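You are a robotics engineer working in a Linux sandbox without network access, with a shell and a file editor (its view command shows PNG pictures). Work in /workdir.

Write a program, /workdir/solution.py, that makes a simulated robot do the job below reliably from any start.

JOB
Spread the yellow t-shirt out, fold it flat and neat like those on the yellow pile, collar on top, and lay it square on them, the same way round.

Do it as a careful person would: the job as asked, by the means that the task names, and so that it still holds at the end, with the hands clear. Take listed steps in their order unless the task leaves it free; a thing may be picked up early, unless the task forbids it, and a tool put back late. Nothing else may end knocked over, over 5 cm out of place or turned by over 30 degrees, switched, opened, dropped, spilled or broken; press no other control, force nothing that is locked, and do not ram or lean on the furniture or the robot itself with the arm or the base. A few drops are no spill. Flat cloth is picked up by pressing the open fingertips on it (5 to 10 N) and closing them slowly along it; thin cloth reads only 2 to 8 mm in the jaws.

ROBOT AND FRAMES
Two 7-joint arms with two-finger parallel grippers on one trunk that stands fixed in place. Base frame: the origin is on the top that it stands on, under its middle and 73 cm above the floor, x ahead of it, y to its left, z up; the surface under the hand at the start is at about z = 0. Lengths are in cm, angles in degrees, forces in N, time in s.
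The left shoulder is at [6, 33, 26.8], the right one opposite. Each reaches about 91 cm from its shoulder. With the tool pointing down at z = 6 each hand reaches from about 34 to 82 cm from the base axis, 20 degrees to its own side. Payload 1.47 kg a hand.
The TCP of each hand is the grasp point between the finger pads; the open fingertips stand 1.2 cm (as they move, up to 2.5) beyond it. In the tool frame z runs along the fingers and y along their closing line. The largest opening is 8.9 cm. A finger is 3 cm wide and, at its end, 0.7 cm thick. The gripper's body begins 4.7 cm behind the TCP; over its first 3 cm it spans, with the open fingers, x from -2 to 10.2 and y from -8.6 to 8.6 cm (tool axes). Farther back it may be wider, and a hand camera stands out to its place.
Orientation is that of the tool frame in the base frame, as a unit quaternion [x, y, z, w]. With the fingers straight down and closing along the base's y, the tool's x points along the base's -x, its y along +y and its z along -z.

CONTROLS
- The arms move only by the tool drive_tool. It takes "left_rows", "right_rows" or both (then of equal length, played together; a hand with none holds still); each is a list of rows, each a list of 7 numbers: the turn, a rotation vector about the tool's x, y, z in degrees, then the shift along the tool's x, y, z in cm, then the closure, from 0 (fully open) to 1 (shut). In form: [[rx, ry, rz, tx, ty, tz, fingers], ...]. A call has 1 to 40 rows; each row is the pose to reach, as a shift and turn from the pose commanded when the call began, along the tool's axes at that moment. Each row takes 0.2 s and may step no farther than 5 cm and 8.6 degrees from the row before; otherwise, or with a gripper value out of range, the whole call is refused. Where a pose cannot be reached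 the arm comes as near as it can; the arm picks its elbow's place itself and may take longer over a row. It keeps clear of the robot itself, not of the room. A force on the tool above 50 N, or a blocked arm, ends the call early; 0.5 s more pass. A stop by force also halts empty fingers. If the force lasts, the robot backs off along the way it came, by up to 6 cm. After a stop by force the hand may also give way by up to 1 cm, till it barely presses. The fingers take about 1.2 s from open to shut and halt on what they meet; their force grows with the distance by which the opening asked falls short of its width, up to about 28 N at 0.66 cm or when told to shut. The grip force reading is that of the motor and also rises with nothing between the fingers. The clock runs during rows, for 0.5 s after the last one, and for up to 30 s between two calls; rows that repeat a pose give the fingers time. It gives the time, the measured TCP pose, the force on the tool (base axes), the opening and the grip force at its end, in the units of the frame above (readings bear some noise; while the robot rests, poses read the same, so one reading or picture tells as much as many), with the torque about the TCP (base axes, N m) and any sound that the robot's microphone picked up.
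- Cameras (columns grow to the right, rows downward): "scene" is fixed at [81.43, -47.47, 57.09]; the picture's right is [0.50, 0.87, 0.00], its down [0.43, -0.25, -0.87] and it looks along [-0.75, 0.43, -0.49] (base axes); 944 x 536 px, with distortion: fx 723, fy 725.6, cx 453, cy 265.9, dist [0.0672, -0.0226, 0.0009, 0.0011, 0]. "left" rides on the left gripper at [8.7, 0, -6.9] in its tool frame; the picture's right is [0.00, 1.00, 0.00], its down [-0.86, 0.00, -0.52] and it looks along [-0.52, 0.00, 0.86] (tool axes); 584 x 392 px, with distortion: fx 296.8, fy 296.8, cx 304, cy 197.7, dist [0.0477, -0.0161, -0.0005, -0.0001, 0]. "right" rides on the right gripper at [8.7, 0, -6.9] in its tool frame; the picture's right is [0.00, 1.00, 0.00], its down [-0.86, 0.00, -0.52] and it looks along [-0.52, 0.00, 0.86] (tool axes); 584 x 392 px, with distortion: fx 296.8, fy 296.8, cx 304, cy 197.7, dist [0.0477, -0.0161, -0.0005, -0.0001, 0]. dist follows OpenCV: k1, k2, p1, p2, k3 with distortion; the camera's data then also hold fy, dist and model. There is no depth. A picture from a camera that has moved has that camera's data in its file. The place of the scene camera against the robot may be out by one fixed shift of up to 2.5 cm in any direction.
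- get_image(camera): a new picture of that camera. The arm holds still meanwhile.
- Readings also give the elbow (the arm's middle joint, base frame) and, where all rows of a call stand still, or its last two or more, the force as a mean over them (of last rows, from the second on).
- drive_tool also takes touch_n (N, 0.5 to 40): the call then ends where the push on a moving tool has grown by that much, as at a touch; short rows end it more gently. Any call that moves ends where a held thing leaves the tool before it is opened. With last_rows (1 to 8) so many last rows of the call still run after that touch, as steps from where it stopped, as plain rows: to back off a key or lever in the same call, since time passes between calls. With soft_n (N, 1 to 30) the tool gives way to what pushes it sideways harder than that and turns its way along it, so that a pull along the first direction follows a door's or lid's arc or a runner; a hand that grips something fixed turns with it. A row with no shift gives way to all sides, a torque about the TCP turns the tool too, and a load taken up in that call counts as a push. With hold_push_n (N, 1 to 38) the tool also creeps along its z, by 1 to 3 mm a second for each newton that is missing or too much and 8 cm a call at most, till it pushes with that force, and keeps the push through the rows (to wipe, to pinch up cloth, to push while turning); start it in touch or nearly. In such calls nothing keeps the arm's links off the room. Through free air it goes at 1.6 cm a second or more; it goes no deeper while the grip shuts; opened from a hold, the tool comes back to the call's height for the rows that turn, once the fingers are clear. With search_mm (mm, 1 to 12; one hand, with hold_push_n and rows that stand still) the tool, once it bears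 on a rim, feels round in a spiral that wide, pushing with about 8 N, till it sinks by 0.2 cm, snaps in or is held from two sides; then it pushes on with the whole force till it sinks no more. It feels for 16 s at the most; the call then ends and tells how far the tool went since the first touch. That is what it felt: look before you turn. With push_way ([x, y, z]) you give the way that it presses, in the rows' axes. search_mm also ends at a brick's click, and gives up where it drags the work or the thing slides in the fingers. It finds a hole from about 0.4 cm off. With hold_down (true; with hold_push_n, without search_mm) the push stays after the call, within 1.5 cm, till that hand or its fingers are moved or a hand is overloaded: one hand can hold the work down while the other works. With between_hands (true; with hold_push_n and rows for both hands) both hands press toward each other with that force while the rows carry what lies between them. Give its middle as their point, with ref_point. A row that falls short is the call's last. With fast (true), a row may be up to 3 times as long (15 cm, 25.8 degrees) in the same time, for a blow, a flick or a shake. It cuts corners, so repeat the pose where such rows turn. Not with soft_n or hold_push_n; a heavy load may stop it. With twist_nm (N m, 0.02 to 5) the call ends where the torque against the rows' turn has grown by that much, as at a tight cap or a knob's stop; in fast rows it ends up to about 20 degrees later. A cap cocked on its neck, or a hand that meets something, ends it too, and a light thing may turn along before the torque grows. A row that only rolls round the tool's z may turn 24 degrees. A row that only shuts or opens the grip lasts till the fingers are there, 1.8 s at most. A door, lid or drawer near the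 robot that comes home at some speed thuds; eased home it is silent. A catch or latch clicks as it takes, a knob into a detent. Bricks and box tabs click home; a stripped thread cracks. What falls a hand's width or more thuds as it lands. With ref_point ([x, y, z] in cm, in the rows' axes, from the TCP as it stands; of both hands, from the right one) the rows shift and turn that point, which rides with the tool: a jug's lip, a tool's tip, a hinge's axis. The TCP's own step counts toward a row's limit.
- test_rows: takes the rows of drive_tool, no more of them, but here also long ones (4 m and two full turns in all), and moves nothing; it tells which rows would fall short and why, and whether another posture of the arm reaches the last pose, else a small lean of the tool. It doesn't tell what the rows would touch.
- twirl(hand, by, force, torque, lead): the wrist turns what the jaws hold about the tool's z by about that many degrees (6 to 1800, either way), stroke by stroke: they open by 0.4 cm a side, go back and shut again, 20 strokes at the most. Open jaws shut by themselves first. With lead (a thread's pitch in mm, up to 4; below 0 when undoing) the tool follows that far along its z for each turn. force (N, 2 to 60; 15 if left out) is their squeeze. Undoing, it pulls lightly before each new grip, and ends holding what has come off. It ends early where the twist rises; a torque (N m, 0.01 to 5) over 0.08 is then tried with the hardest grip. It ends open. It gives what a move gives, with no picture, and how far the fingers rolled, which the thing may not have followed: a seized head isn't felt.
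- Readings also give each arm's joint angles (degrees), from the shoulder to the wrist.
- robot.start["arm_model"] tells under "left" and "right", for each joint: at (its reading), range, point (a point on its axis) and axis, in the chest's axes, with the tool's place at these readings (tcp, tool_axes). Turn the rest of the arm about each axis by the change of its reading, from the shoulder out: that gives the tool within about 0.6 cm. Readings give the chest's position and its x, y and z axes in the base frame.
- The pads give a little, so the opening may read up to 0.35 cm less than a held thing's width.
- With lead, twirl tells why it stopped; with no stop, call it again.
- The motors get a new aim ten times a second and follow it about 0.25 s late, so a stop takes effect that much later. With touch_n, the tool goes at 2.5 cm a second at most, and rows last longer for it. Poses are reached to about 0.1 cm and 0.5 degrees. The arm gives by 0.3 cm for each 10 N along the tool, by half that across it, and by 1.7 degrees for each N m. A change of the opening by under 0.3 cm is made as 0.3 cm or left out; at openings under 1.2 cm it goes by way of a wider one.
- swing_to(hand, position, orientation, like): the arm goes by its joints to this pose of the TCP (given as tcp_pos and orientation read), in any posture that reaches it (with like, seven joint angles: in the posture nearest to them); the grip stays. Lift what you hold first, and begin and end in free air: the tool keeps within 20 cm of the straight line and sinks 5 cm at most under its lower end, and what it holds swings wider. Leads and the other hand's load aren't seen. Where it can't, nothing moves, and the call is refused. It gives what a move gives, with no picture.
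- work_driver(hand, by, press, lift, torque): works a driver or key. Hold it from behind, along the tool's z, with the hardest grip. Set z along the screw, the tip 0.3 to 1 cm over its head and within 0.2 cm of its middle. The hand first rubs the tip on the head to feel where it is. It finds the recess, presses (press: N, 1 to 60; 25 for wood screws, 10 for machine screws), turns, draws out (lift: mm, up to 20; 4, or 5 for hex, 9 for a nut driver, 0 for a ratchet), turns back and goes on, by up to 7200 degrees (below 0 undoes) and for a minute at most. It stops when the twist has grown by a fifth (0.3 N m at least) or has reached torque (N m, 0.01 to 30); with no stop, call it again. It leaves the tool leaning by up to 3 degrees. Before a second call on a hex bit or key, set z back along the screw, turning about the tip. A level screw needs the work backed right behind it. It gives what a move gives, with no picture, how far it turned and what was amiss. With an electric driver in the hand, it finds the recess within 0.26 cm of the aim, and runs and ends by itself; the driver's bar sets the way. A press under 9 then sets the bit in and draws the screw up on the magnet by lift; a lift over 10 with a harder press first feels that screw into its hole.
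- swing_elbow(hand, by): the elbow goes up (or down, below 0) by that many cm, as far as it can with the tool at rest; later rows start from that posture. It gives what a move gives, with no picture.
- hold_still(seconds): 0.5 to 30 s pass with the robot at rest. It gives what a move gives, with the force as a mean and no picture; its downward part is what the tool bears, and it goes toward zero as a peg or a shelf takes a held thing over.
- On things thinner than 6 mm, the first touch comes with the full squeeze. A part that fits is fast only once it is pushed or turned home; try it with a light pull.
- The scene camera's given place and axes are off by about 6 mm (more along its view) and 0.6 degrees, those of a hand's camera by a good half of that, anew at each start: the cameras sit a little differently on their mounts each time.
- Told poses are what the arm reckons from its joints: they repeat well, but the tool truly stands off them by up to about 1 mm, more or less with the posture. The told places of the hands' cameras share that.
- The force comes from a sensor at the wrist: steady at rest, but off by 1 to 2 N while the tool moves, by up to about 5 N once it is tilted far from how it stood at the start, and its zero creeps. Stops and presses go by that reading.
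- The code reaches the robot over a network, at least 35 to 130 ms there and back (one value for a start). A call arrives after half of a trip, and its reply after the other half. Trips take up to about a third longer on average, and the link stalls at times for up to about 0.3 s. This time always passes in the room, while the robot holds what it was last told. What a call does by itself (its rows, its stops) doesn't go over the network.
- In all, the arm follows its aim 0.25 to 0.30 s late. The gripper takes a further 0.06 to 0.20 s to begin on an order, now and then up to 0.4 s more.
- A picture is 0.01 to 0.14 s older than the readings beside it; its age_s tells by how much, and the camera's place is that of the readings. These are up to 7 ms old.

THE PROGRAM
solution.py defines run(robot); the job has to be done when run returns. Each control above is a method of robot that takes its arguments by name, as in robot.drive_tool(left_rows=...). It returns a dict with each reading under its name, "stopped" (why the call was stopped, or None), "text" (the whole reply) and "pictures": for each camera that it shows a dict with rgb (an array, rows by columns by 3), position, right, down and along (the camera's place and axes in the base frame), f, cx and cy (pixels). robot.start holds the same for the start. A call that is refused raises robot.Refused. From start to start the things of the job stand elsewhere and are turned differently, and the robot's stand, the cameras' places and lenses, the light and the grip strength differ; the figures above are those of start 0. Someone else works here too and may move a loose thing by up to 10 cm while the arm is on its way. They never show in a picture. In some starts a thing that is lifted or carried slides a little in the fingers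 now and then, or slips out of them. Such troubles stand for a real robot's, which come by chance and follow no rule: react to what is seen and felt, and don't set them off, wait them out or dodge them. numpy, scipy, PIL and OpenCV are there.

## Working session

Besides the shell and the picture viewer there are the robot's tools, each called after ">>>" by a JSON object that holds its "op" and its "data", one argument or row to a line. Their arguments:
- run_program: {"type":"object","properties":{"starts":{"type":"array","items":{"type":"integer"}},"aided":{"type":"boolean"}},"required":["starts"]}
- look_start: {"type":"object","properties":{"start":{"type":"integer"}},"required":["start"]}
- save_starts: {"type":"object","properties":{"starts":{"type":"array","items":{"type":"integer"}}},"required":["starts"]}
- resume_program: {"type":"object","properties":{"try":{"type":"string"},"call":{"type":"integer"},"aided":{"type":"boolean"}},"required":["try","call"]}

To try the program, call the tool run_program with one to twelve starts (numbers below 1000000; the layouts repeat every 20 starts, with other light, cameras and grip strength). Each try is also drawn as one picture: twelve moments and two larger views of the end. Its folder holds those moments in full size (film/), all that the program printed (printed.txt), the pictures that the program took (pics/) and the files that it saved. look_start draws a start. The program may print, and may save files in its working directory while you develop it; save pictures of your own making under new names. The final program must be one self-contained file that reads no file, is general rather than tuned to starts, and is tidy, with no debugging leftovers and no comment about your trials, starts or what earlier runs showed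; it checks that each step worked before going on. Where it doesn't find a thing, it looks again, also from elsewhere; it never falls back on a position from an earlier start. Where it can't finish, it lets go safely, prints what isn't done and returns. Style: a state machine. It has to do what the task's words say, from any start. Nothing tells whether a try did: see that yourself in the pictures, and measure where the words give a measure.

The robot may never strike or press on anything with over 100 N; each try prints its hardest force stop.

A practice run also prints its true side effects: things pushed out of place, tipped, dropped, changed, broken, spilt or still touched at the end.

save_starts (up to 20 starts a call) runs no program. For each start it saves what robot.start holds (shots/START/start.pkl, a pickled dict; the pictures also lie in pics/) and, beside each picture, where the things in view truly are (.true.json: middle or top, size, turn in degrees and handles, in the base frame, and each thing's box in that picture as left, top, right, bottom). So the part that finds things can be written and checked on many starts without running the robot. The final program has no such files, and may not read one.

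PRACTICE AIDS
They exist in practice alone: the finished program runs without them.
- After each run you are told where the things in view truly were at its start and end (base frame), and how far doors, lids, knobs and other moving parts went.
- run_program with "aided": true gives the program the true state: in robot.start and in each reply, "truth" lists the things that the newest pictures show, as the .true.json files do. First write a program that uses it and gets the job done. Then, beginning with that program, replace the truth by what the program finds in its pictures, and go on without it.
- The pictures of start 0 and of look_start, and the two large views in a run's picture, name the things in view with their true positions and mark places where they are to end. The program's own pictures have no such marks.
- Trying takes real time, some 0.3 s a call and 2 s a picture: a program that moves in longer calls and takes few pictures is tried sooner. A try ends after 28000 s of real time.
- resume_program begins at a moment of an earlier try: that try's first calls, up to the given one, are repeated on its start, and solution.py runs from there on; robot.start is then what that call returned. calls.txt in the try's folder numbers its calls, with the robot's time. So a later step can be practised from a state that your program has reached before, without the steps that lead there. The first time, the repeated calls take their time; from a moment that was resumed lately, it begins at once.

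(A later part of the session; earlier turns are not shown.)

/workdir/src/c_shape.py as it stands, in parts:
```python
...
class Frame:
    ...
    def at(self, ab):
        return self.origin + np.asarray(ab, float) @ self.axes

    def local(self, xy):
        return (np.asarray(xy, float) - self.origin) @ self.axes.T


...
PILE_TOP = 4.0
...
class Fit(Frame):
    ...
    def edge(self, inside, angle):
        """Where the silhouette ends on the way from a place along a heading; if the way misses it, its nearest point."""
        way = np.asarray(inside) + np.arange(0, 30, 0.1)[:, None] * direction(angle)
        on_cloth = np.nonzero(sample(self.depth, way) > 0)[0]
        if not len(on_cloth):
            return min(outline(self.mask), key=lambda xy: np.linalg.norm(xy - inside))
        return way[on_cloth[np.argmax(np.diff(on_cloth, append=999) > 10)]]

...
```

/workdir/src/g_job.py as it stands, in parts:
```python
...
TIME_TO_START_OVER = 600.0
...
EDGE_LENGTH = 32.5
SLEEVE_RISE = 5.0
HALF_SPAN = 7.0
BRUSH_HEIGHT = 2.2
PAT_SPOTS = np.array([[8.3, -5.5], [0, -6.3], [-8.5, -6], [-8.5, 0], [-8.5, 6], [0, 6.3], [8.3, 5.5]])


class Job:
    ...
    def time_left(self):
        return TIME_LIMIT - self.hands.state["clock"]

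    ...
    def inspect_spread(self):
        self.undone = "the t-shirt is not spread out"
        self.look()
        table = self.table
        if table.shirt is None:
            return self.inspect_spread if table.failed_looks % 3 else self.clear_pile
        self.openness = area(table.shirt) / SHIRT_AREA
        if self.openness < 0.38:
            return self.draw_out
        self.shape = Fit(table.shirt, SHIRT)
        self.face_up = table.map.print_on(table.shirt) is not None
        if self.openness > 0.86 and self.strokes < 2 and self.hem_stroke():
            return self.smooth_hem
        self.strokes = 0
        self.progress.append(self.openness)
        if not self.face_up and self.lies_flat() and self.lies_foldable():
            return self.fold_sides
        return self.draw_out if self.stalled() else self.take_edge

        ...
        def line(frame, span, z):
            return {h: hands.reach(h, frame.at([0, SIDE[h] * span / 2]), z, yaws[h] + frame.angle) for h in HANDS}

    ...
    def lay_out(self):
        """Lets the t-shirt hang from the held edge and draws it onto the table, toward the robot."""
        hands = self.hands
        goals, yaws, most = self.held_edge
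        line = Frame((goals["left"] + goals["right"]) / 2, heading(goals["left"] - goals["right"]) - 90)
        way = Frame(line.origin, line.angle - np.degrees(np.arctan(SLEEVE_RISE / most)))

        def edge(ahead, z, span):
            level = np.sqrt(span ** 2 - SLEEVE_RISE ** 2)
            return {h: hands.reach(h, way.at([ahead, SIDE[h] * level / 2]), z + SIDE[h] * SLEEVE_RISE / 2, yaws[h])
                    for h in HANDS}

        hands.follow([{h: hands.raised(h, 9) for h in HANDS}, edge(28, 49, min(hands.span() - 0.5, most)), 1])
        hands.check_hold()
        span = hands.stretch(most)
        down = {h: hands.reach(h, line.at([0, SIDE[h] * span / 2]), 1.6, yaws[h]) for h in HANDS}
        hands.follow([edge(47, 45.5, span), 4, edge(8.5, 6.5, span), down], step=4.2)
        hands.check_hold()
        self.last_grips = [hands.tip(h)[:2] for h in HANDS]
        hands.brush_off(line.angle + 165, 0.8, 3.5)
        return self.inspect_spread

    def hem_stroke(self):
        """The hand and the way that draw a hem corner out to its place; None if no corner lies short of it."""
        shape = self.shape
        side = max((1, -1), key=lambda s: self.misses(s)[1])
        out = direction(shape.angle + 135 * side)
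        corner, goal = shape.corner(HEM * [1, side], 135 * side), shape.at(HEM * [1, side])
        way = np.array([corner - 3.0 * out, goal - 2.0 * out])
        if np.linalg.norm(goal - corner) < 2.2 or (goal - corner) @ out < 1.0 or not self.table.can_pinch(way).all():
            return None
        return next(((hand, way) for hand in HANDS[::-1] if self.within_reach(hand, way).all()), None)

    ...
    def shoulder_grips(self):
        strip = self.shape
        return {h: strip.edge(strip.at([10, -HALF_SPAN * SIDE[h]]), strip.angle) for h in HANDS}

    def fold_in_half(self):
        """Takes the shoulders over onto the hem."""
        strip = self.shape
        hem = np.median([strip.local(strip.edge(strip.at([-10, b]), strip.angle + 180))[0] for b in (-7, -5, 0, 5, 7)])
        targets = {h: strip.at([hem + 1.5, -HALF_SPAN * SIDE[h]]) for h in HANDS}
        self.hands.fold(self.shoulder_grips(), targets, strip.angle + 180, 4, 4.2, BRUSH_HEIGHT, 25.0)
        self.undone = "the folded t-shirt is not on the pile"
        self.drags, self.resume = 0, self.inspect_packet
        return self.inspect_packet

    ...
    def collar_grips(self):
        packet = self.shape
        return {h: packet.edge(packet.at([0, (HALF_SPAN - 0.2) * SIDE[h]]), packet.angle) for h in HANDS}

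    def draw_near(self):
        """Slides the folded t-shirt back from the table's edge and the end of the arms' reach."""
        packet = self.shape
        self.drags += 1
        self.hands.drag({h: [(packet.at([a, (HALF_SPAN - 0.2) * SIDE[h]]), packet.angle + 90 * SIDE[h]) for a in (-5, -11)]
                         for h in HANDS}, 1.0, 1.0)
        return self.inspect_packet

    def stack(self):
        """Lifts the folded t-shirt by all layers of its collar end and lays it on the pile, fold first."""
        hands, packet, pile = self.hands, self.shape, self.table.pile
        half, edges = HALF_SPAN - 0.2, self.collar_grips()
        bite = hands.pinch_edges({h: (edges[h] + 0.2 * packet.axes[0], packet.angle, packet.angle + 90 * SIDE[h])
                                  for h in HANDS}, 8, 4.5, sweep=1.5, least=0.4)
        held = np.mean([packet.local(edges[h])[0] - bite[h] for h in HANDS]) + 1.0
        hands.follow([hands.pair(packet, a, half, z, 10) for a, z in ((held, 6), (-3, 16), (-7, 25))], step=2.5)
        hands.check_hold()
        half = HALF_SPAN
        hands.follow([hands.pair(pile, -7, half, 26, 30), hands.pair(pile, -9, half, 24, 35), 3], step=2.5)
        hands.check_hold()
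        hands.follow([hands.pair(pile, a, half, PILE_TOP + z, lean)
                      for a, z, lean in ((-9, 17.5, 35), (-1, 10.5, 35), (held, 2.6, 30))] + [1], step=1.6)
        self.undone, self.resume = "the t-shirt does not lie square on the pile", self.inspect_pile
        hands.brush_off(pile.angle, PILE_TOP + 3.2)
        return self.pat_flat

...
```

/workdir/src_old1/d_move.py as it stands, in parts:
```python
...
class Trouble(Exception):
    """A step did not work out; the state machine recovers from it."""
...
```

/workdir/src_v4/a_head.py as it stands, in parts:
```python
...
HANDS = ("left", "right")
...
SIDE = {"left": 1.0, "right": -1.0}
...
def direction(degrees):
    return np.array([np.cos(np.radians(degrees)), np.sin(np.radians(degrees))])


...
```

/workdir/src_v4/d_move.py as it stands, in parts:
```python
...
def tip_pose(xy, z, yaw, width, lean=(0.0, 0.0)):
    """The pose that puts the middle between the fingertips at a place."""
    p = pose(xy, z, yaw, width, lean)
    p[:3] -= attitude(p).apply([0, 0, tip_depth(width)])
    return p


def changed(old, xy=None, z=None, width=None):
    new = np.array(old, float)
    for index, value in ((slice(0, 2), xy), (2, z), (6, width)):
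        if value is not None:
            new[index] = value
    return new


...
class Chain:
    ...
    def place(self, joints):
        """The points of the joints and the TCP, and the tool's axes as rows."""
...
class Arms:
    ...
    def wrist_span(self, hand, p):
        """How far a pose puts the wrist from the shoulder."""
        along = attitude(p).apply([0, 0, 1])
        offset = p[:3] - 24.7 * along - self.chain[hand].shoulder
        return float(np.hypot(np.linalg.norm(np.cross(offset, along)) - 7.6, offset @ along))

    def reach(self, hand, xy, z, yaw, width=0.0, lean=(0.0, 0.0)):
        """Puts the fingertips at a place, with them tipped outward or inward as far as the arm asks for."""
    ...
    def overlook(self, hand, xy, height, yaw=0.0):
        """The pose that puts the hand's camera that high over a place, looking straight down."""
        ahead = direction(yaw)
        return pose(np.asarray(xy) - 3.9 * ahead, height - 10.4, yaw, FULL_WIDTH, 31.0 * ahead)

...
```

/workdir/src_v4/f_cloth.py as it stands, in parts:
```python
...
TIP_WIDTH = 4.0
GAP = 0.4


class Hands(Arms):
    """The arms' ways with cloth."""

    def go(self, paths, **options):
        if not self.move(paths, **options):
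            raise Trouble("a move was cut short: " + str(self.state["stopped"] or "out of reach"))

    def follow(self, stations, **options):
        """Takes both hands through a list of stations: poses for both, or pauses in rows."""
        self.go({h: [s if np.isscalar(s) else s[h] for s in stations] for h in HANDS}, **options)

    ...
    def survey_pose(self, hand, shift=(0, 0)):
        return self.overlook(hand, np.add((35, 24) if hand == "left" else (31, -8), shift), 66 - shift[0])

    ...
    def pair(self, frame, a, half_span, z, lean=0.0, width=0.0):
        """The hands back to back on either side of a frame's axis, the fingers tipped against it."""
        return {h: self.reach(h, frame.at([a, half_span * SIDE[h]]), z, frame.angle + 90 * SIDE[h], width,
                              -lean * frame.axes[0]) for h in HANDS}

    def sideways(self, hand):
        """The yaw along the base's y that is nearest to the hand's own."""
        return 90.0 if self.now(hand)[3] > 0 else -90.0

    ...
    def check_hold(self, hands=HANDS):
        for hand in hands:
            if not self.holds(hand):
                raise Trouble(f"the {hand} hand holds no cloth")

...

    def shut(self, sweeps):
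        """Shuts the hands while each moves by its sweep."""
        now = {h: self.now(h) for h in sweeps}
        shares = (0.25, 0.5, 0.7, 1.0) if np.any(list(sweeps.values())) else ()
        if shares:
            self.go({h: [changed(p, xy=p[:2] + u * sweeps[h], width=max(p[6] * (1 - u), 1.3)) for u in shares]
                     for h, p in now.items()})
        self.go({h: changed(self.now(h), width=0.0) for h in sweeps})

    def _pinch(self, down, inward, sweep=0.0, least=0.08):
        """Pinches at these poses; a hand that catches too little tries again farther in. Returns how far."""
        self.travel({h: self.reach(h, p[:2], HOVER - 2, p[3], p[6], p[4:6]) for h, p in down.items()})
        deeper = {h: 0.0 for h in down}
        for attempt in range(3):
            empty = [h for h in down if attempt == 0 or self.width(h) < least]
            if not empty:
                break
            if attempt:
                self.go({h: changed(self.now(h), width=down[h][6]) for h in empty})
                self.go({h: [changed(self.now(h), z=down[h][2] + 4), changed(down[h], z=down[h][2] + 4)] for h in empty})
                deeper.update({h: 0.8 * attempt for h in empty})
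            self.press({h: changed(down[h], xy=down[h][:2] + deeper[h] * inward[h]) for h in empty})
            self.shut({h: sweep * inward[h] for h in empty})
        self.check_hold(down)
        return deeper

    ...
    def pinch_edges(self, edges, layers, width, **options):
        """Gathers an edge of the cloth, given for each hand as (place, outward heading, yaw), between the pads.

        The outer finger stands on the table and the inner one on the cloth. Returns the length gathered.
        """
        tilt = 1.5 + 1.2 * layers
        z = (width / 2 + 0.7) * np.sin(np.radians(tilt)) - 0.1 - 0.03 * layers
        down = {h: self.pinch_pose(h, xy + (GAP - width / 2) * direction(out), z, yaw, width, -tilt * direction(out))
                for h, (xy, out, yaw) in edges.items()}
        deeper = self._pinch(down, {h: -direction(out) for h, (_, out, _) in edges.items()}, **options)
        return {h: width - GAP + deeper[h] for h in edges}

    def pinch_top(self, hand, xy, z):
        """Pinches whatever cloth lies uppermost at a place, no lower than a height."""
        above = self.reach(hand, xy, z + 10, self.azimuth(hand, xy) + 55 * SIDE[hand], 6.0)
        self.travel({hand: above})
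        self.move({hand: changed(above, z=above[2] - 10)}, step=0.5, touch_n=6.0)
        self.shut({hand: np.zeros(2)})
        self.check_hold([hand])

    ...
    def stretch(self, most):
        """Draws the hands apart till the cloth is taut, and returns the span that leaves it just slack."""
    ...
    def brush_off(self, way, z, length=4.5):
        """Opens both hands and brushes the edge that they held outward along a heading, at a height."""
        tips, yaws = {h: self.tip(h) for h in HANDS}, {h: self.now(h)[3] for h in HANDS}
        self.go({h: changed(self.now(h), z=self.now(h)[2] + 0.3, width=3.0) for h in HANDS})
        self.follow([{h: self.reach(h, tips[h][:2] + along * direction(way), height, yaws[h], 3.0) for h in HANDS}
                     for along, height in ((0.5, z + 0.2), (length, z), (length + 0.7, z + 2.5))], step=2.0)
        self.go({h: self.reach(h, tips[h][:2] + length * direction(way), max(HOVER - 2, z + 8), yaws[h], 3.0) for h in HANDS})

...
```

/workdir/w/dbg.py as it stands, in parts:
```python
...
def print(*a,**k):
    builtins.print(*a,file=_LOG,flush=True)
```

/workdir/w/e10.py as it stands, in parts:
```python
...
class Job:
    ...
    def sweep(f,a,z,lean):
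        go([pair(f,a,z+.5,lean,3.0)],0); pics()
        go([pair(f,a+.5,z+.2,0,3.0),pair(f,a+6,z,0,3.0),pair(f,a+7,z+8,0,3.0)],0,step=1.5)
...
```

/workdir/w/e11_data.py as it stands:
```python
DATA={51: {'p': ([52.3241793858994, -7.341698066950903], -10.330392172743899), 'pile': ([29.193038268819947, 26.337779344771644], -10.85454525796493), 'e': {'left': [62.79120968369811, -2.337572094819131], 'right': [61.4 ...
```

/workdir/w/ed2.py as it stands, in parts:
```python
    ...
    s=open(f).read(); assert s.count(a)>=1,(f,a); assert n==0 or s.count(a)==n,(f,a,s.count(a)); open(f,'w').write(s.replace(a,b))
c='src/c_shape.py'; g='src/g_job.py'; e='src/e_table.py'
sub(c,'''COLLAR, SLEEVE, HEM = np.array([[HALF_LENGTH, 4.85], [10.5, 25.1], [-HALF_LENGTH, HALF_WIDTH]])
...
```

```bash
cd /workdir; cat src/b_see.py src/c_shape.py src/e_table.py
```

```text
# ---------------------------------------------------------------- seeing

PX = 4.0
MAP_X, MAP_Y = (-4.0, 84.0), (-70.0, 60.0)
GRID = np.stack(np.meshgrid(np.arange(MAP_X[1], MAP_X[0], -1 / PX),
                            np.arange(MAP_Y[1], MAP_Y[0], -1 / PX), indexing="ij"), -1)


def to_map(xy):
    xy = np.asarray(xy, float)
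    return np.stack([(MAP_Y[1] - xy[..., 1]) * PX, (MAP_X[1] - xy[..., 0]) * PX], -1)


def from_map(uv):
    uv = np.asarray(uv, float)
    return np.stack([MAP_X[1] - uv[..., 1] / PX, MAP_Y[1] - uv[..., 0] / PX], -1)


def sample(field, xy):
    uv = to_map(xy)
    values = ndimage.map_coordinates(field, uv.reshape(-1, 2).T[::-1], order=1, mode="nearest")
    return values.reshape(uv.shape[:-1])


def disc(radius_px):
    size = 2 * int(round(radius_px)) + 1
    return cv2.getStructuringElement(cv2.MORPH_ELLIPSE, (size, size))


def grow(mask, cm):
    operation = cv2.dilate if cm > 0 else cv2.erode
    return operation(mask.astype(np.uint8), disc(abs(cm) * PX)) > 0


def paint(polygon):
    mask = np.zeros(GRID.shape[:2], np.uint8)
    cv2.fillPoly(mask, [np.round(to_map(polygon) * 16).astype(np.int32)], 1, shift=4)
    return mask > 0


def area(mask):
    return float(np.count_nonzero(mask)) / PX ** 2


def blobs(mask, least=0.0):
    """The connected parts of a mask with at least that area, largest first."""
    labels, count = ndimage.label(mask)
    sizes = np.bincount(labels.ravel(), minlength=count + 1)[1:] / PX ** 2
    return [labels == i + 1 for i in np.argsort(-sizes) if sizes[i] >= least]


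def outline(mask):
    contours, _ = cv2.findContours(mask.astype(np.uint8), cv2.RETR_EXTERNAL, cv2.CHAIN_APPROX_NONE)
    return from_map(max(contours, key=cv2.contourArea)[:, 0])


def depth_inside(mask):
    """Signed distance from the mask's edge in cm, positive inside."""
    inside = cv2.distanceTransform(mask.astype(np.uint8), cv2.DIST_L2, 5)
    outside = cv2.distanceTransform((~mask).astype(np.uint8), cv2.DIST_L2, 5)
    return np.where(mask, inside - 0.5, 0.5 - outside) / PX


class View:
    """A hand camera's picture, sorted into cloth, table and the rest."""

    def __init__(self, picture, finger_width=FULL_WIDTH):
        self.rgb = np.ascontiguousarray(picture["rgb"])
        self.place = np.array(picture["position"], float)
        self.axes = np.array([picture["right"], picture["down"], picture["along"]], float)
        self.focal = np.array([picture["f"], picture.get("fy", picture["f"])], float)
        self.centre = np.array([picture["cx"], picture["cy"]], float)
        self.lens = np.array(picture.get("dist", np.zeros(5)), float)
        self.clear = ~self._fingers(finger_width)
        self._sort_colours()

    def _pixels(self, in_camera):
        flat = in_camera[..., :2] / np.maximum(in_camera[..., 2:], 1e-3)
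        x, y = flat[..., 0], flat[..., 1]
        r2 = np.minimum(x * x + y * y, 2.5)
        k1, k2, p1, p2, k3 = self.lens
        gain = 1 + r2 * (k1 + r2 * (k2 + r2 * k3))
        bent = np.stack([x * gain + 2 * p1 * x * y + p2 * (r2 + 2 * x * x),
                         y * gain + 2 * p2 * x * y + p1 * (r2 + 2 * y * y)], -1)
        return bent * self.focal + self.centre

    def project(self, points):
        return self._pixels((np.asarray(points, float) - self.place) @ self.axes.T)

    def _fingers(self, width):
        mask = np.zeros(self.rgb.shape[:2], np.uint8)
        axes = np.array([[0, 1, 0], [-0.857, 0, -0.516], [-0.516, 0, 0.857]])
        tip = tip_depth(width)
        for side in (-1, 1):
            for reach, z_range in ((1.0, (tip, -2.0)), (1.8, (-2.0, -5.0)), (4.0, (-4.0, -6.0))):
                box = np.array([[x, side * (width / 2 + y), z] for x in (-1.6, 1.6)
                                for y in (-0.1, reach) for z in z_range])
                corners = self._pixels((box - [8.7, 0, -6.9]) @ axes.T)
                cv2.fillConvexPoly(mask, cv2.convexHull(corners.astype(np.int32)), 1)
        return cv2.dilate(mask, disc(5)) > 0

    def _sort_colours(self):
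        smooth = cv2.GaussianBlur(self.rgb, (0, 0), 0.8).astype(np.float32)
        r, g, b = smooth[..., 0], smooth[..., 1], smooth[..., 2]
        warm = (r - b) / (smooth.max(-1) + 12)
        green_share = (g - r) / np.maximum(b - r, 1)
        self.yellow = ((g - b > 0.64 * (r - b)) & (g < 1.12 * r + 4) & self.clear
                       & (warm > np.interp(g, [205, 240], [0.3, 0.06])))
        self.table = (warm < -0.035) & (green_share > 0.3) & (green_share < 1.5) & self.clear
        red = (r - g > 16) & (r - g > 0.52 * (r - b)) & (r - b > 30)
        violet = (b - g > 12) & (green_share < 0.25)
        self.rainbow = (red | violet) & self.clear
        self.glare = cv2.GaussianBlur((smooth.min(-1) > 215).astype(np.float32), (0, 0), 8)
        tint = np.clip(-400 * warm, 0, 255).astype(np.uint8)
        self.pale = (tint < 0.55 * cv2.medianBlur(tint, 81)) & self.clear
        white = (smooth.min(-1) > 236) & ~self.yellow & ~self.table & self.clear
        if white.any():
            blueness = np.clip(100 + 4 * (b - r), 0, 255).astype(np.uint8)
            sure_table = cv2.morphologyEx(self.table.astype(np.uint8), cv2.MORPH_OPEN, disc(4)) > 0
            seeds = np.where(self.yellow, 1, np.where(sure_table, 2, 0)).astype(np.int32)
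            seeds = cv2.watershed(np.dstack([blueness] * 3), seeds)
            self.yellow |= white & (seeds == 1)
            self.table |= white & (seeds == 2)

    def onto(self, image, z):
        """The image as a map of the level plane at height z."""
        uv = self.project(np.dstack([GRID, np.full(GRID.shape[:2], z)])).astype(np.float32)
        if image.dtype == bool:
            return cv2.remap(image.astype(np.uint8) * 255, uv[..., 0], uv[..., 1], cv2.INTER_LINEAR) > 127
        return cv2.remap(image, uv[..., 0], uv[..., 1], cv2.INTER_LINEAR)


class Map:
    """Several views of a level plane, each part from the view that shows it best."""

    def __init__(self, views, z):
        costs = [np.linalg.norm(GRID - view.place[:2], axis=-1) / (view.place[2] - z)
                 + 1.5 * view.onto(view.glare, z) + 99 * ~view.onto(view.clear, z) for view in views]
        best = np.argmin(costs, axis=0)
        self.seen, self.bare, self.pale, self.yellow, self.rainbow = (
            np.choose(best, [view.onto(getattr(view, name), z) for view in views])
            for name in ("clear", "table", "pale", "yellow", "rainbow"))
        self.solid = grow(grow(self.seen & ~self.bare, -0.25), 0.25)

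    def print_on(self, mask):
        """The places where the rainbow shows on a piece of cloth, or None."""
        rainbow = self.rainbow & grow(mask, -1.0)
        return GRID[rainbow] if area(rainbow) > 3.0 else None


# ---------------------------------------------------------------- shapes

class Frame:
    """A place and a heading on the table; a runs toward the collar, b to its left."""

    def __init__(self, origin, angle):
        self.origin = np.array(origin, float)
        self.angle = near_angle(float(angle), 0.0)
        self.axes = np.array([direction(angle), direction(angle + 90)])

    def at(self, ab):
        return self.origin + np.asarray(ab, float) @ self.axes

    def local(self, xy):
        return (np.asarray(xy, float) - self.origin) @ self.axes.T


def mirrored(half):
    half = np.array(half, float)
    return np.vstack([half, (half * [1, -1])[-2:0:-1]])


def rim_points(polygon, spacing=1.0):
    """Points along a counter-clockwise polygon, and their outward normals."""
    points, normals = [], []
    for a, b in zip(polygon, np.roll(polygon, -1, 0)):
        count = max(1, int(round(np.linalg.norm(b - a) / spacing)))
        points += [a + (b - a) * (k + 0.5) / count for k in range(count)]
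        normals += [-left_of(unit(b - a))] * count
    return np.array(points), np.array(normals)


def cover_points(polygon, spacing=3.0):
    """Points on the rim of a polygon and all over it."""
    polygon = np.array(polygon, np.float32)
    low, high = polygon.min(0), polygon.max(0)
    inner = [(a, b) for a in np.arange(low[0], high[0], 1.5 * spacing) for b in np.arange(low[1], high[1], 1.5 * spacing)
             if cv2.pointPolygonTest(polygon, (float(a), float(b)), False) > 0]
    return np.vstack([polygon, rim_points(polygon, spacing)[0], *inner])


HALF_LENGTH, HALF_WIDTH = 22.0, 16.15
NECK, COLLAR, SLEEVE, HEM = np.array([[20.4, 0], [HALF_LENGTH, 4.85], [10.5, 25.1], [-HALF_LENGTH, HALF_WIDTH]])
SHIRT = mirrored([NECK, [20.8, 2.6], COLLAR, [20.7, 6.3], [18.1, 13.4], [14.8, 19.5], SLEEVE,
                  [2.8, 19.5], [4.6, HALF_WIDTH], HEM, [-HALF_LENGTH, 0]])
STRIP = mirrored([NECK, [20.8, 2.6], COLLAR, [20.7, 6.3], [19.7, 9.0], [-HALF_LENGTH, 8.7], [-HALF_LENGTH, 0]])
PACKET = mirrored([[9.6, 0], [10, 2.6], [11.1, 4.85], [9.8, 6.3], [8.7, 9.1], [-10.4, 8.4], [-10.4, 0]])
PACKET_BOX = mirrored([[10.4, 0], [10.4, 9.0], [-10.4, 9.0], [-10.4, 0]])
PILE_BOX = mirrored([[11.5, 0], [11.5, 9.5], [-11.3, 9.5], [-11.3, 0]])
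PILE_TOP = 4.0
SHIRT_AREA = cv2.contourArea(SHIRT.astype(np.float32))


class Fit(Frame):
    """The pose in which a polygon's rim follows the most of a silhouette's edge."""

    def __init__(self, mask, polygon, angles=range(0, 360, 6)):
        self.mask, self.polygon = mask, polygon
        self.depth = depth_inside(mask)
        self.points, self.normals = rim_points(polygon)
        guesses = sorted((self._slide(angle) for angle in angles), reverse=True)[:10]
        super().__init__(*max((self._refine(*guess[1:]) for guess in guesses), key=self._score))
        follows = self._follows(self)
        self.share = float(follows.mean())
        self.side_share = {side: float(follows[side * self.points[:, 1] > 0].mean()) for side in (1, -1)}

    def _slide(self, angle):
        step, half = int(PX), 38
        axes = Frame((0, 0), angle).axes
        kernel = np.zeros((2 * half + 1, 2 * half + 1), np.float32)
        cv2.fillPoly(kernel, [np.round(half - (self.polygon @ axes)[:, ::-1]).astype(np.int32)], 0.04)
        for sign in (1, -1):
            cells = np.round(half - (self.points - 1.5 * sign * self.normals) @ axes).astype(int)
            np.add.at(kernel, (cells[:, 0], cells[:, 1]), sign)
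        coarse = np.clip(0.5 + self.depth[::step, ::step] / 2, 0, 1).astype(np.float32)
        score = cv2.filter2D(coarse, -1, kernel, borderType=cv2.BORDER_CONSTANT)
        row, column = np.unravel_index(np.argmax(score), score.shape)
        return float(score[row, column]), *GRID[row * step, column * step], angle

    def _refine(self, x, y, angle):
        p = np.array([x, y, angle], float)
        for scale in (1.5, 0.6):
            p = optimize.least_squares(lambda q: sample(self.depth, Frame(q[:2], q[2]).at(self.points)), p,
                                       loss="arctan", f_scale=scale, x_scale=[1, 1, 3], max_nfev=15).x
        return p[:2], p[2]

    def _follows(self, frame):
        inner = sample(self.depth, frame.at(self.points - 1.2 * self.normals))
        outer = sample(self.depth, frame.at(self.points + 1.2 * self.normals))
        return (inner > 0) & (outer < 0) & (inner - outer > 1.4)

    def _score(self, placing):
        frame = Frame(*placing)
        return self._follows(frame).sum() - 0.2 * area(self.mask & ~grow(paint(frame.at(self.polygon)), 1.0))

    def corner(self, ab, angle):
        """The point of the silhouette round a corner of the polygon that stands out farthest along a local heading."""
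        rim = outline(self.mask)
        apart = np.linalg.norm(rim - self.at(ab), axis=1)
        return rim[np.argmax(rim @ direction(self.angle + angle) - 0.15 * apart - 3 * np.maximum(apart - 8, 0))]

    def edge(self, inside, angle):
        """Where the silhouette ends on the way from a place along a heading; if the way misses it, its nearest point."""
        way = np.asarray(inside) + np.arange(0, 30, 0.1)[:, None] * direction(angle)
        on_cloth = np.nonzero(sample(self.depth, way) > 0)[0]
        if not len(on_cloth):
            return min(outline(self.mask), key=lambda xy: np.linalg.norm(xy - inside))
        return way[on_cloth[np.argmax(np.diff(on_cloth, append=999) > 10)]]

    def centre_between_sides(self, stations):
        """Lays the frame's axis midway between the side edges at these stations; returns the widths there."""
        sides = np.array([[self.edge(self.at([a, 0]), self.angle + turn) for turn in (90, -90)] for a in stations])
        slope, offset = np.polyfit(*self.local(sides.mean(1)).T, 1)
        Frame.__init__(self, self.at([0, offset]), self.angle + np.degrees(np.arctan(slope)))
        return np.linalg.norm(sides[:, 0] - sides[:, 1], axis=1)

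    def neck_offset(self):
        """How far to the left of the frame's axis the middle of the collar lies."""
        points = rim_points(self.polygon, 0.7)[0]
        collar = points[points[:, 0] > NECK[0] - 0.6] - NECK

        def misfit(q):
            return sample(self.depth, Frame(self.at(NECK + q[:2]), self.angle + q[2]).at(collar))
        fits = [optimize.least_squares(misfit, [0, b, 0], x_scale=[1, 1, 5]) for b in (-2, 0, 2)]
        return float(min(fits, key=lambda fit: fit.cost).x[1])

    def excess(self, margin):
        """The area of the silhouette that lies farther than a margin outside the polygon."""
        return area(self.mask & ~grow(paint(self.at(self.polygon)), margin))

    def lack(self, margin):
        """The area farther than a margin inside the polygon that the silhouette leaves bare."""
        return area(~self.mask & grow(paint(self.at(self.polygon)), -margin))


def tips_of(mask):
    """The pointed places on a silhouette's edge as (place, bluntness), the sharpest first; a straight edge has 0.5."""
    edge = outline(mask)
    kernel = disc(3 * PX).astype(np.float32)
    bluntness = sample(cv2.filter2D(mask.astype(np.float32), -1, kernel / kernel.sum()), edge)
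    tips = []
    for k in np.argsort(bluntness):
        if bluntness[k] < 0.48 and all(np.linalg.norm(edge[k] - place) > 5.0 for place, _ in tips):
            tips.append((edge[k], float(bluntness[k])))
    return tips


def pointing(mask, tip):
    """The heading in which a tip of a silhouette points."""
    return heading(tip - GRID[mask & (np.linalg.norm(GRID - tip, axis=-1) < 4.5)].mean(0))


# ---------------------------------------------------------------- the table

class Table:
    """What lies on the table, as seen from above by the hands' cameras."""

    def __init__(self, robot_feet):
        self.feet = np.any([np.linalg.norm(GRID - foot, axis=-1) < 7.5 for foot in robot_feet], axis=0)
        self.things = np.zeros(GRID.shape[:2], bool)
        self.top = self.pile = self.shirt = self.map = None
        self.failed_looks = 0

    def see(self, views):
        """Finds the pile, the loose t-shirt and the other things anew."""
        self.failed_looks += 1
        self.map = Map(views, 0.5)
        if self.top is None:
            self._find_top(Map(views, 0.0).bare)
        solid = self.map.solid & grow(self.top, -0.5) & ~self.feet
        self._find_pile(solid, Map(views, PILE_TOP))
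        parts = blobs(ndimage.binary_fill_holes(solid) & ~grow(self.things, 0.5), 2.0)
        shirt = max(parts, key=lambda part: area(part & self.map.yellow), default=None)
        self.shirt = shirt if shirt is not None and area(shirt & self.map.yellow) > 60 else None
        if self.shirt is not None:
            self.failed_looks = 0
            self.things = grow(grow(solid & (self.things | ~grow(shirt, 1.5)) & ~shirt, -0.5), 0.5)
            for part in blobs(grow(grow(self.map.pale & self.top, -1.25), 1.25), 10.0):
                if area(part) < 60 and not (part & grow(shirt, 1.0)).any():
                    self.things |= part
        on_pile = paint(self.pile.at(PILE_BOX))
        self.room_to_pile = -depth_inside(on_pile)
        self.room_to_things = -depth_inside(self.things & ~grow(on_pile, 4.5))
        self.room_to_feet = -depth_inside(self.feet)

    def _find_top(self, bare):
        parts = blobs(grow(bare, -0.75), 1000.0)
        if not parts:
            raise Trouble("the table is not in view")
        self.top = paint(cv2.convexHull(outline(grow(parts[0], 0.75)).astype(np.float32))[:, 0])
        self.room_to_edge = depth_inside(self.top)
        self.far_edge = float(GRID[..., 0][self.top & (np.abs(GRID[..., 1]) < 5)].max())

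    def _find_pile(self, solid, raised):
        """Takes the pile's pose wherever it stands free; while cloth touches it, the last pose holds.

        If it has never been seen free, it is sought round its print.
        """
        free = [part for part in blobs(solid, 250.0) if area(part) < 600
                and (self.pile is None or np.linalg.norm(GRID[part].mean(0) - self.pile.origin) < 13)]
        if not self._take_pile(free, raised) and self.pile is None:
            printed = blobs(grow(raised.rainbow & solid, 1.5), 30.0)
            if not self._take_pile([solid & grow(part, 12.0) for part in printed], raised):
                raise Trouble("the yellow pile is not in view")

    def _take_pile(self, parts, raised):
        fits = [(self.fit_packet(raised, part), part) for part in parts if area(part & self.map.yellow) > 0.4 * area(part)]
        fits = [(fit, part) for fit, part in fits if fit and fit.share > 0.55]
        if fits:
            self.pile, part = max(fits, key=lambda pair: pair[0].share)
            self.things |= part & grow(paint(self.pile.at(PILE_BOX)), 2.5)
        return bool(fits)

    def room(self, xy, pile_margin=0.0, edge_margin=0.0):
        """The distance of places from whatever is in the way."""
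        return np.min([sample(self.room_to_things, xy), sample(self.room_to_feet, xy) + 2.0,
                       sample(self.room_to_pile, xy) - pile_margin, sample(self.room_to_edge, xy) - edge_margin], axis=0)

    def can_pinch(self, xy):
        return ((sample(self.room_to_edge, xy) > 2.5) & (sample(self.room_to_pile, xy) > 4.5)
                & (sample(self.room_to_things, xy) > 2.5))

    def fingers_fit(self, xy, closing):
        """Whether open fingers that close along a heading stand clear of the pile and the other things."""
        footprint = Frame(xy, closing).at([[a, b] for a in (-4.2, 0, 4.2) for b in (-1.8, 1.8)])
        return sample(self.room_to_pile, footprint).min() > 1.2 and sample(self.room_to_things, footprint).min() > -0.5

    def best_place(self, worth, angles):
        """The frame on the table that is worth most; worth(at, angle) rates all places at once."""
        places = GRID[::4, ::4][self.top[::4, ::4]]
        best = []
        for angle in angles:
            axes = Frame((0, 0), angle).axes
            values = worth(lambda ab: places[:, None] + np.atleast_2d(ab) @ axes, angle)
            best.append((values.max(), *places[np.argmax(values)], angle))
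        _, x, y, angle = max(best)
        return Frame((x, y), angle)

    def cloth_near(self, seen, place, without=False):
        """The silhouette of the yellow cloth that lies nearest to a place."""
        cloth = grow(grow(seen.solid & grow(self.top, -1.2) & ~(self.feet | without), 0.75), -0.75)
        parts = [part for part in blobs(grow(grow(ndimage.binary_fill_holes(cloth), -0.5), 0.5), 60.0)
                 if area(part & seen.yellow) > 0.4 * area(part)]
        return min(parts, key=lambda part: np.linalg.norm(GRID[part] - place, axis=1).min(), default=None)

    def fit_packet(self, seen, region):
        """The pose of the folded shirt that lies in a region with its print up; the print lies toward the fold."""
        mask = self.cloth_near(seen, GRID[region].mean(0), ~grow(region, 3.0))
        rainbow = None if mask is None else seen.print_on(mask)
        if rainbow is None:
            return None
        return Fit(mask, PACKET, heading(GRID[mask].mean(0) - rainbow.mean(0)) + np.arange(-40, 41, 4))
```

```bash
cd /workdir; cat w/st.py; cat w/mk.sh; cat w/x1.py | head -70; ls runs | sed 's/_start.*//' | sort | uniq -c | tail -14; cat w/lv.sh
```

```text
import sys,re
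# state summary: st.py RUN starts...
for s in sys.argv[2:]:
    print('--------',s); line=''
    for l in open(f'/workdir/runs/{sys.argv[1]}_start{s}/log.txt'):
        l=l.strip().replace(', ',',')
        if l.startswith('>>'):
            n,t=l.split()[1],l.split('t=')[-1] if 't=' in l else ''
            if n.startswith('inspect') or n=='pat': print(line); line=''
            line+=f' {n.replace("inspect_","?")}@{t}'
        elif l.startswith('== goals') or not l or l.startswith('start'): pass
        elif l.startswith('=='): line+=' '+re.sub(r'pile \[.*?\] -?\d+','',l[2:])[:int(170)]
        elif l.startswith('#'):
            m=re.search(r'pic (right|scene).*top ([\d.]+)',l)
            if m and ('pat' in line or 'pile' in line or 'packet' in line or 'strip' in line): line+=f' T{m[2]}'
        else: line+=' !!'+l[:150]
    print(line)
#!/bin/bash
cd /workdir; (cat src/[a-y]_*.py; echo -n "IDS="; cat w/ids.txt; cat w/dbg.py "$@") > solution.py; python3 -m py_compile solution.py; date
_run=run
def _wrap(name):
    f=getattr(Job,name)
    def g(self):
        print(f'>> {name} t={self.hands.state["clock"]:.0f}')
        nxt=f(self); S=self.shape; T=self.table
        try:
            if name=='inspect_spread' and T.shirt is not None:
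                print('== area',round(self.openness,2),'pile',T.pile.origin.round(1),round(T.pile.angle),end=' ')
                if self.openness>=.38: print('fit',S.origin.round(1),round(S.angle),'share',round(S.share,2),'up',T.map.print_on(T.shirt) is not None,'miss',[self.misses(s).round(1).tolist() for s in (1,-1)],[round(v,2) for v in S.side_share.values()],'ok',self.openness>.9 and self.lies_foldable(),end='')
                else: pass
                print('')
            if name in('inspect_strip','inspect_packet','inspect_pile') and S is not None:
                import copy; S=copy.copy(S)
                print('== fit',S.origin.round(1),round(S.angle),'share',round(S.share,2),'excess',[S.excess(m) for m in (1,1.5,2,2.5)],'lack',[S.lack(m) for m in (1.5,2.5,3)],'w',S.centre_between_sides([14,4,-8,-18] if name=='inspect_strip' else [-7,0,6]).round(1),'neck',round(S.neck_offset(),1) if name=='inspect_strip' else 0)
            if name=='lay_out': print('== goals',{h:v.round(1).tolist() for h,v in self.held_edge[0].items()})
        except Exception as e: print('dbg',repr(e))
        return nxt
    g.__name__=name; setattr(Job,name,g)
for _n in 'inspect_spread draw_out take_middle clear_pile trail_out lay_diagonal take_tips take_edge lay_out smooth_hem fold_sides inspect_strip turn_strip fold_in_half inspect_packet draw_near stack pat_flat inspect_pile recover give_up'.split(): _wrap(_n)
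def run(robot):
    import traceback
    robot=Spy(robot); sid=IDS.get(tuple(robot.start['right_tcp_pos']),-1); globals().update(VARS(sid)); print('start',sid,VARS(sid))
    try: _run(robot)
    except Exception: print(traceback.format_exc())
      1 017
      1 018
      1 019
      1 020
     12 021
      4 022
     12 023
      8 024
      6 025
     12 026
     12 027
      1 028
      1 029
      1 030
#!/bin/bash
for d in $(ls -d /workdir/runs/*_start* | tail -$1); do basename $d; sed -E 's/ q=\[[^]]*\] e=\[[^]]*\]//g; s/ R=[0-9]+//; s/\[[-0-9.]*, [-0-9.]*, ([-0-9.]*)\] F\[[-0-9.]*, [-0-9.]*, /z\1 F[/g' $d/log.txt | grep -E "^\{|pic|w[01]\.|drive[34] " | cut -c1-200; done
```

```bash
cd /workdir; python3 - <<'E'
import glob,re
for f in sorted(glob.glob('runs/02[1-7]_start*/log.txt')):
    seq=[];n=0
    for l in open(f):
        if l.startswith('>>'):
            s=l.split()[1]
            m={'take_tips':'T','take_edge':'e','lay_out':'L','draw_out':'D','lay_diagonal':'G','fold_sides':'F','recover':'R!','smooth_hem':'s','stack':'K'}.get(s)
            if m: seq.append(m)
        elif l.startswith('== area'): seq.append('('+l.split()[2]+')')
    t=''.join(seq)
    if 'TL' in t: print(f[5:-8],t[:170])
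E
```

```text
023_start0 (0.21)DG(0.69)TL(0.72)TL(0.72)TDG(0.56)TL(0.87)eL(1.01)FK
023_start1 (0.2)DG(0.64)TL(0.75)eR!(0.75)eL(0.68)TL(0.74)eL(0.9)eL(0.92)FKR!(0.29)DG(0.54)TL(0.8)eL(0.92)eL(0.99)F
023_start12 (0.21)DGR!G(0.68)TL(0.77)eL(0.68)TL(0.49)TDG(0.5)TL(0.44)TL(0.75)eL(0.7)TDG(0.65)TL(0.77)eL(0.8)eL(0.96)F
023_start14 (0.21)DG(0.7)TL(0.74)eL(0.89)eL(0.83)eL(0.97)eL(0.99)FK
023_start15 (0.21)DG(0.67)TL(0.82)eL(0.97)FDG(0.52)TL(0.92)eTL(0.77)eL(0.75)eL(0.99)eL(1.01)FDG(0.5)TL(0.72)eL(0.82)e
023_start17 (0.21)DG(0.69)TL(0.8)eL(0.7)TL(0.46)TDG(0.57)TL(0.82)eL(0.91)eL(0.99)FK
023_start3 (0.21)DG(0.6)TL(0.81)eL(0.9)eL(0.95)eL(0.96)FK
023_start4 (0.22)DG(0.7)TL(0.77)eR!(0.78)eL(0.78)eL(0.97)FK
023_start7 (0.2)DG(0.65)TL(0.73)eL(0.7)TL(0.85)eL(0.97)eL(0.98)FK
023_start8 (0.21)DG(0.75)eL(0.95)eL(0.96)FKR!(0.26)DG(0.45)TL(0.62)TL(0.65)TDG(0.69)TL(0.8)eR!(0.8)eL(0.99)F
023_start9 (0.21)DG(0.68)TL(0.79)eL(0.95)eL(0.99)FK
024_start1 (0.19)DG(0.68)TL(0.79)eL(0.7)TL(0.59)TDG(0.55)TL(0.67)TL(0.5)TDG(0.48)TL(0.82)eL(0.73)eR!(0.74)eR!(0.74)eR!(0.73)eR!(0.74)eR!(0.73)eR!(0.73)eR!(0.73)eR!(0.7)T
024_start13 (0.21)DG(0.69)TL(0.74)eL(0.84)eL(0.83)eL(0.95)eL(1.01)FR!(0.51)TDG(0.51)TL(0.78)eL(0.81)eL(0.83)eL
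024_start15 (0.21)DG(0.68)TL(0.74)eL(0.66)TL(0.69)TDGR!G(0.53)TL(0.72)eL(0.8)eL(0.98)eL(1.01)FK
024_start3 (0.21)DG(0.7)TL(0.78)eL(0.69)TL(0.44)TDG(0.67)TL(0.76)eL(0.96)FK
024_start4 (0.22)DG(0.68)TL(0.79)eL(0.71)TL(0.81)eL(0.85)eL(0.95)FK
024_start7 (0.2)DG(0.65)TL(0.69)TL(0.72)eL(0.77)eL(0.91)eL(0.96)FK
024_start8 (0.21)DG(0.67)TL(0.83)eL(0.93)eL(0.94)FKR!(0.25)DG(0.45)TL(0.49)TL(0.73)eL(0.9)eL(0.95)F
026_start25 (0.22)DG(0.67)eL(0.97)eL(0.91)eL(0.71)eTL(0.46)eTL(0.71)DG(0.65)eTLR!G(0.49)eTL(0.39)eTL(0.45)eTD
026_start26 (0.21)DG(0.66)eL(0.96)eL(0.98)eL(0.96)FKG(0.4)eTL(0.43)eTL(0.73)eL(0.86)eL
026_start38 (0.21)DG(0.66)eL(0.92)eL(0.94)eL(0.92)eL(0.77)eL(0.9)eL(0.83)DG(0.57)eTL(0.73)eL(0.8)eL(0.95)eL(0.91)eL(0.89)eL
027_start25 (0.22)DG(0.6)eL(0.98)s(1.0)FR!(0.51)eTDG(0.49)eTL(0.69)eTL(0.47)eTD
027_start44 (0.21)DG(0.72)eTL(0.69)eTLR!G(0.59)eL(0.96)s(0.98)F
```

```bash
cd /workdir; cat w/e11_data.py | cut -c1-300 | head -5; cat runs/030_start51/log.txt | cut -c1-330 | tail -16
```

```text
DATA={51: {'p': ([52.3241793858994, -7.341698066950903], -10.330392172743899), 'pile': ([29.193038268819947, 26.337779344771644], -10.85454525796493), 'e': {'left': [62.79120968369811, -2.337572094819131], 'right': [61.434571183606614, -15.914373337382472]}, 'model': {'left': {'at': [32.93, 10.49, 8
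{'s': 51, 'w': 5.5, 'sweep': 2.2, 'sink': 0.1, 'layers': 7, 'off': 0.2, 't': 0.85}
  #1 drive1 t=280.1 R=3 |l [61.28, -1.96, 15.17] F[0.3, -0.2, -0.1] w5.51 q=[24, 48, 12, 59, -6, 79, 114] e=[28, 22, 43] |r [60.03, -15.59, 15.21] F[0.5, -0.5, 0.0] w5.51 q=[8, 30, 10, 88, 0, 71, 118] e=[25, -29, 50]
  #2 drive2 t=282.0 R=6 |l [61.09, -2.01, 6.02] F[0.0, -0.1, 0.0] w5.51 q=[25, 57, 11, 58, -6, 75, 114] e=[30, 20, 39] |r [59.76, -15.69, 5.95] F[0.4, -0.3, 0.0] w5.51 q=[9, 36, 9, 94, -1, 59, 118] e=[27, -29, 47]
  #3 drive3 t=283.4 R=16 |l [61.22, -2.1, 2.68] F[-0.1, 0.3, 4.1] w5.58 q=[26, 60, 10, 58, -6, 72, 113] e=[31, 20, 37] |r [59.76, -15.56, 2.68] F[-0.7, -0.8, 5.3] w5.58 q=[9, 40, 9, 94, -1, 55, 118] e=[28, -29, 46]
  #4 drive4 t=285.6 R=41 |l [60.15, -1.88, 2.98] F[0.5, -0.4, 5.3] w1.43 q=[28, 80, 11, 19, -3, 99, 112] e=[32, 18, 27] |r [58.5, -15.36, 2.86] F[2.3, -1.6, 7.4] w1.43 q=[7, 49, 10, 78, 3, 76, 115] e=[31, -29, 42] left hand out of reach, approached as far as the arm can: row 4 (row 4: the arm is stretched; short by 0.5 cm and 6.
  #5 drive1 t=291.5 R=120 |l [60.03, -1.9, 3.09] F[-0.5, -0.6, 7.2] w0.88 q=[28, 81, 11, 18, -3, 99, 112] e=[32, 18, 26] |r [58.41, -15.34, 2.99] F[0.3, -1.9, 9.1] w0.71 q=[7, 49, 10, 78, 3, 76, 115] e=[31, -29, 42]
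  #6 drive13 t=295.7 R=175 |l [47.05, 0.48, 26.72] F[0.5, -0.4, -0.3] w0.82 q=[26, 18, 13, 87, 1, 85, 118] e=[18, 26, 53] |r [44.35, -12.91, 26.79] F[0.7, -0.3, -0.3] w0.48 q=[12, -2, 12, 111, 6, 79, 123] e=[10, -31, 56]
  #7 drive7 t=297.8 R=194 |l [47.86, 0.72, 28.19] F[-0.1, -0.6, -0.4] w0.82 q=[25, 37, 13, 56, 5, 112, 118] e=[25, 23, 47] |r [45.44, -13.17, 28.12] F[0.5, 0.0, -0.3] w0.48 q=[9, 15, 10, 90, 12, 101, 120] e=[18, -30, 54]
  #8 pic scene own [[48.1, -3.8, 27.8], [46.3, -10.4, 27.0], [46.1, -7.9, 15.3], [44.2, -10.3, 21.6]] neck [47.0, -7.8, 28.1] open 0.1 top 30.3
```

```bash
cd /workdir; cat > w/ed4.py <<'E'
def sub(f,a,b,n=1):
    s=open(f).read(); assert s.count(a)>=1,(f,a); assert n==0 or s.count(a)==n,(f,a,s.count(a)); open(f,'w').write(s.replace(a,b))
c='src/c_shape.py'; g='src/g_job.py'; e='src/e_table.py'; f='src/f_cloth.py'; d='src/d_move.py'
E
rm -rf src_v5; cp -r src src_v5
python3 - <<'E'
exec(open('w/ed4.py').read())
# lay variant
sub(g,'SLEEVE_RISE = 5.0','SLEEVE_RISE = 8.0')
sub(g,'''        span = hands.stretch(most)
        down = {h: hands.reach(h, line.at([0, SIDE[h] * span / 2]), 1.6, yaws[h]) for h in HANDS}''','''        span = hands.stretch(most + 2.0)
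        down = {h: hands.reach(h, line.at([0, SIDE[h] * min(span, most) / 2]), 1.6, yaws[h]) for h in HANDS}''')
sub(g,'goal - 2.0 * out])','goal - 2.5 * out])')
sub(g,'self.openness > 0.86 and self.strokes','self.openness > 0.84 and self.strokes')
sub(g,'strip.at([hem + 1.5,','strip.at([hem + 2.2,')
# grips guarded by the outline
sub(g,'''        strip = self.shape
        return {h: strip.edge(strip.at([10, -HALF_SPAN * SIDE[h]]), strip.angle) for h in HANDS}''','''        return {h: self.shape.shoulder(-HALF_SPAN * SIDE[h]) for h in HANDS}''')
sub(g,'''        packet = self.shape
        return {h: packet.edge(packet.at([0, (HALF_SPAN - 0.2) * SIDE[h]]), packet.angle) for h in HANDS}''','''        return {h: self.shape.shoulder(STACK_HALF_SPAN * SIDE[h]) for h in HANDS}''')
sub(c,'''    def centre_between_sides(self''','''    def shoulder(self, b):
        """Where the silhouette ends beside the collar; a piece of it that the picture lacks is made up from the polygon."""
        front = self.polygon[(self.polygon[:, 0] > 0) & (self.polygon[:, 1] >= 0)]
        expected = np.interp(abs(b), front[:, 1], front[:, 0])
        seen = self.local(self.edge(self.at([expected - 10, b]), self.angle))[0]
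        return self.at([max(seen, expected - 0.7), b])

    def centre_between_sides(self''')
sub(g,'HALF_SPAN = 7.0\n','HALF_SPAN = 7.0\nSTACK_HALF_SPAN = 6.8\nALL_LAYERS = 0.45\n')
sub(g,'(HALF_SPAN - 0.2) * SIDE[h]]), packet.angle + 90','STACK_HALF_SPAN * SIDE[h]]), packet.angle + 90')
sub(g,'''        half, edges = HALF_SPAN - 0.2, self.collar_grips()
        bite = hands.pinch_edges({h: (edges[h] + 0.2 * packet.axes[0], packet.angle, packet.angle + 90 * SIDE[h])
                                  for h in HANDS}, 8, 4.5, sweep=1.5, least=0.4)
        held = np.mean([packet.local(edges[h])[0] - bite[h] for h in HANDS]) + 1.0
        hands.follow([hands.pair(packet, a, half, z, 10) for a, z in ((held, 6), (-3, 16), (-7, 25))], step=2.5)
        hands.check_hold()
        half = HALF_SPAN
        hands.follow([hands.pair(pile, -7, half, 26, 30), hands.pair(pile, -9, half, 24, 35), 3], step=2.5)
        hands.check_hold()
        hands.follow([hands.pair(pile, a, half, PILE_TOP + z, lean)''','''        edges = self.collar_grips()
        bite = hands.pinch_edges({h: (edges[h] + 0.2 * packet.axes[0], packet.angle, packet.angle + 90 * SIDE[h])
                                  for h in HANDS}, 7, 5.5, sweep=2.2, least=ALL_LAYERS)
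        held = np.mean([packet.local(edges[h])[0] - bite[h] for h in HANDS]) + 1.0
        hands.follow([hands.pair(packet, a, STACK_HALF_SPAN, z, 10) for a, z in ((held, 6), (-3, 16), (-7, 25))], step=2.5)
        hands.check_hold()
        if min(map(hands.width, HANDS)) < ALL_LAYERS and self.time_left() > TIME_TO_START_OVER:
            self.resume = self.inspect_spread
            raise Trouble("not all layers of the folded t-shirt are held")
        hands.follow([hands.pair(pile, -7, HALF_SPAN, 26, 30), hands.pair(pile, -9, HALF_SPAN, 24, 35), 3], step=2.5)
        hands.check_hold()
        hands.follow([hands.pair(pile, a, HALF_SPAN, PILE_TOP + z, lean)''')
sub(g,'hands.brush_off(pile.angle, PILE_TOP + 3.2)','hands.brush_off(pile.angle, PILE_TOP + 3.2, 5.5)')
# scoop
sub(f,'''    def shut(self, sweeps):
        """Shuts the hands while each moves by its sweep."""
        now = {h: self.now(h) for h in sweeps}
        shares = (0.25, 0.5, 0.7, 1.0) if np.any(list(sweeps.values())) else ()
        if shares:
            self.go({h: [changed(p, xy=p[:2] + u * sweeps[h], width=max(p[6] * (1 - u), 1.3)) for u in shares]
                     for h, p in now.items()})
        self.go({h: changed(self.now(h), width=0.0) for h in sweeps})
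''','''    def shut(self, hands):
        self.go({h: changed(self.now(h), width=0.0) for h in hands})

    def scoop_path(self, hand, inward, sweep):
        """Narrows the fingers on a thick edge, moving inward and tipping so that the outer tip stays on the table."""
        start, tip = self.now(hand), self.tip(hand)
        tilt = start[4:6] @ inward
        floor = tip[2] - tip_rise(start[6], tilt)
        path = []
        for share in (0.25, 0.5, 0.7, 1.0):
            width = max(start[6] * (1 - share), 1.3)
            wanted = max(tilt, np.degrees(np.arcsin(STACK_HEIGHT / (width + FINGER_END))))
            for angle in np.linspace(wanted, tilt, 8):
                p = tip_pose(tip[:2] + share * sweep * inward, floor + tip_rise(width, angle) - 0.1 * share,
                             start[3], width, start[4:6] + (angle - tilt) * inward)
                if self.wrist_span(hand, p) < 63.8:
                    break
            path.append(p)
        return path
''')
sub(f,'''            self.shut({h: sweep * inward[h] for h in empty})
''','''            if sweep:
                self.go({h: self.scoop_path(h, inward[h], sweep) for h in empty})
            self.shut(empty)
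''')
sub(f,'self.shut({hand: np.zeros(2)})','self.shut([hand])')
sub(f,'z = (width / 2 + 0.7) * np.sin(np.radians(tilt)) - 0.1','z = tip_rise(width, tilt) - 0.1')
sub(f,'GAP = 0.4\n','''GAP = 0.4
FINGER_END = 0.7
STACK_HEIGHT = 0.85


def tip_rise(width, tilt):
    """How high the middle between the fingertips stands above the lower one when they are tipped sideways."""
    return (width / 2 + FINGER_END) * np.sin(np.radians(tilt))
''')
sub(f,'''        return self.overlook(hand, np.add((35, 24) if hand == "left" else (31, -8), shift), 66 - shift[0])''','''        place, yaw = ((35, 24), -15.0) if hand == "left" else ((31, -8), 0.0)
        return self.overlook(hand, np.add(place, shift), 66 - shift[0], yaw)''')
E
cat src/[a-y]_*.py > /tmp/s.py; python3 - <<'E'
exec(open('/tmp/s.py').read()); exec(open('/workdir/w/e11_data.py').read())
D=DATA[51]
class R: start={'arm_model':D['model'],'chest position':[0,0,26.78],'left_grip_width':8,'right_grip_width':8}
H=Hands(R)
ch=H.chain['left']
for q in ([28,80,11,19,-3,99,112],[26,60,10,58,-6,72,113],[25,37,13,56,5,112,118]):
    pts,tool=ch.place(np.array(q,float)); along=tool[2]; off=pts[7]-24.7*along-ch.shoulder
    print(pts[7].round(1),np.degrees(np.arccos(-along[2])).round(1),np.hypot(np.linalg.norm(np.cross(off,along))-7.6,off@along).round(2))
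for t in (10,14,18,21,25):
    p=tip_pose((58.9,-1.7),0.55,79.7,1.3,-t*direction(-10.3)); print(t,round(H.wrist_span('left',p),2))
E
```

```text
[60.4 -1.9  3.6] 19.3 64.85
[61.2 -1.9  2.5] 9.9 61.88
[47.9  0.7 28.4] 27.3 62.23
10 60.16
14 62.0
18 63.83
21 65.21
25 67.03
```

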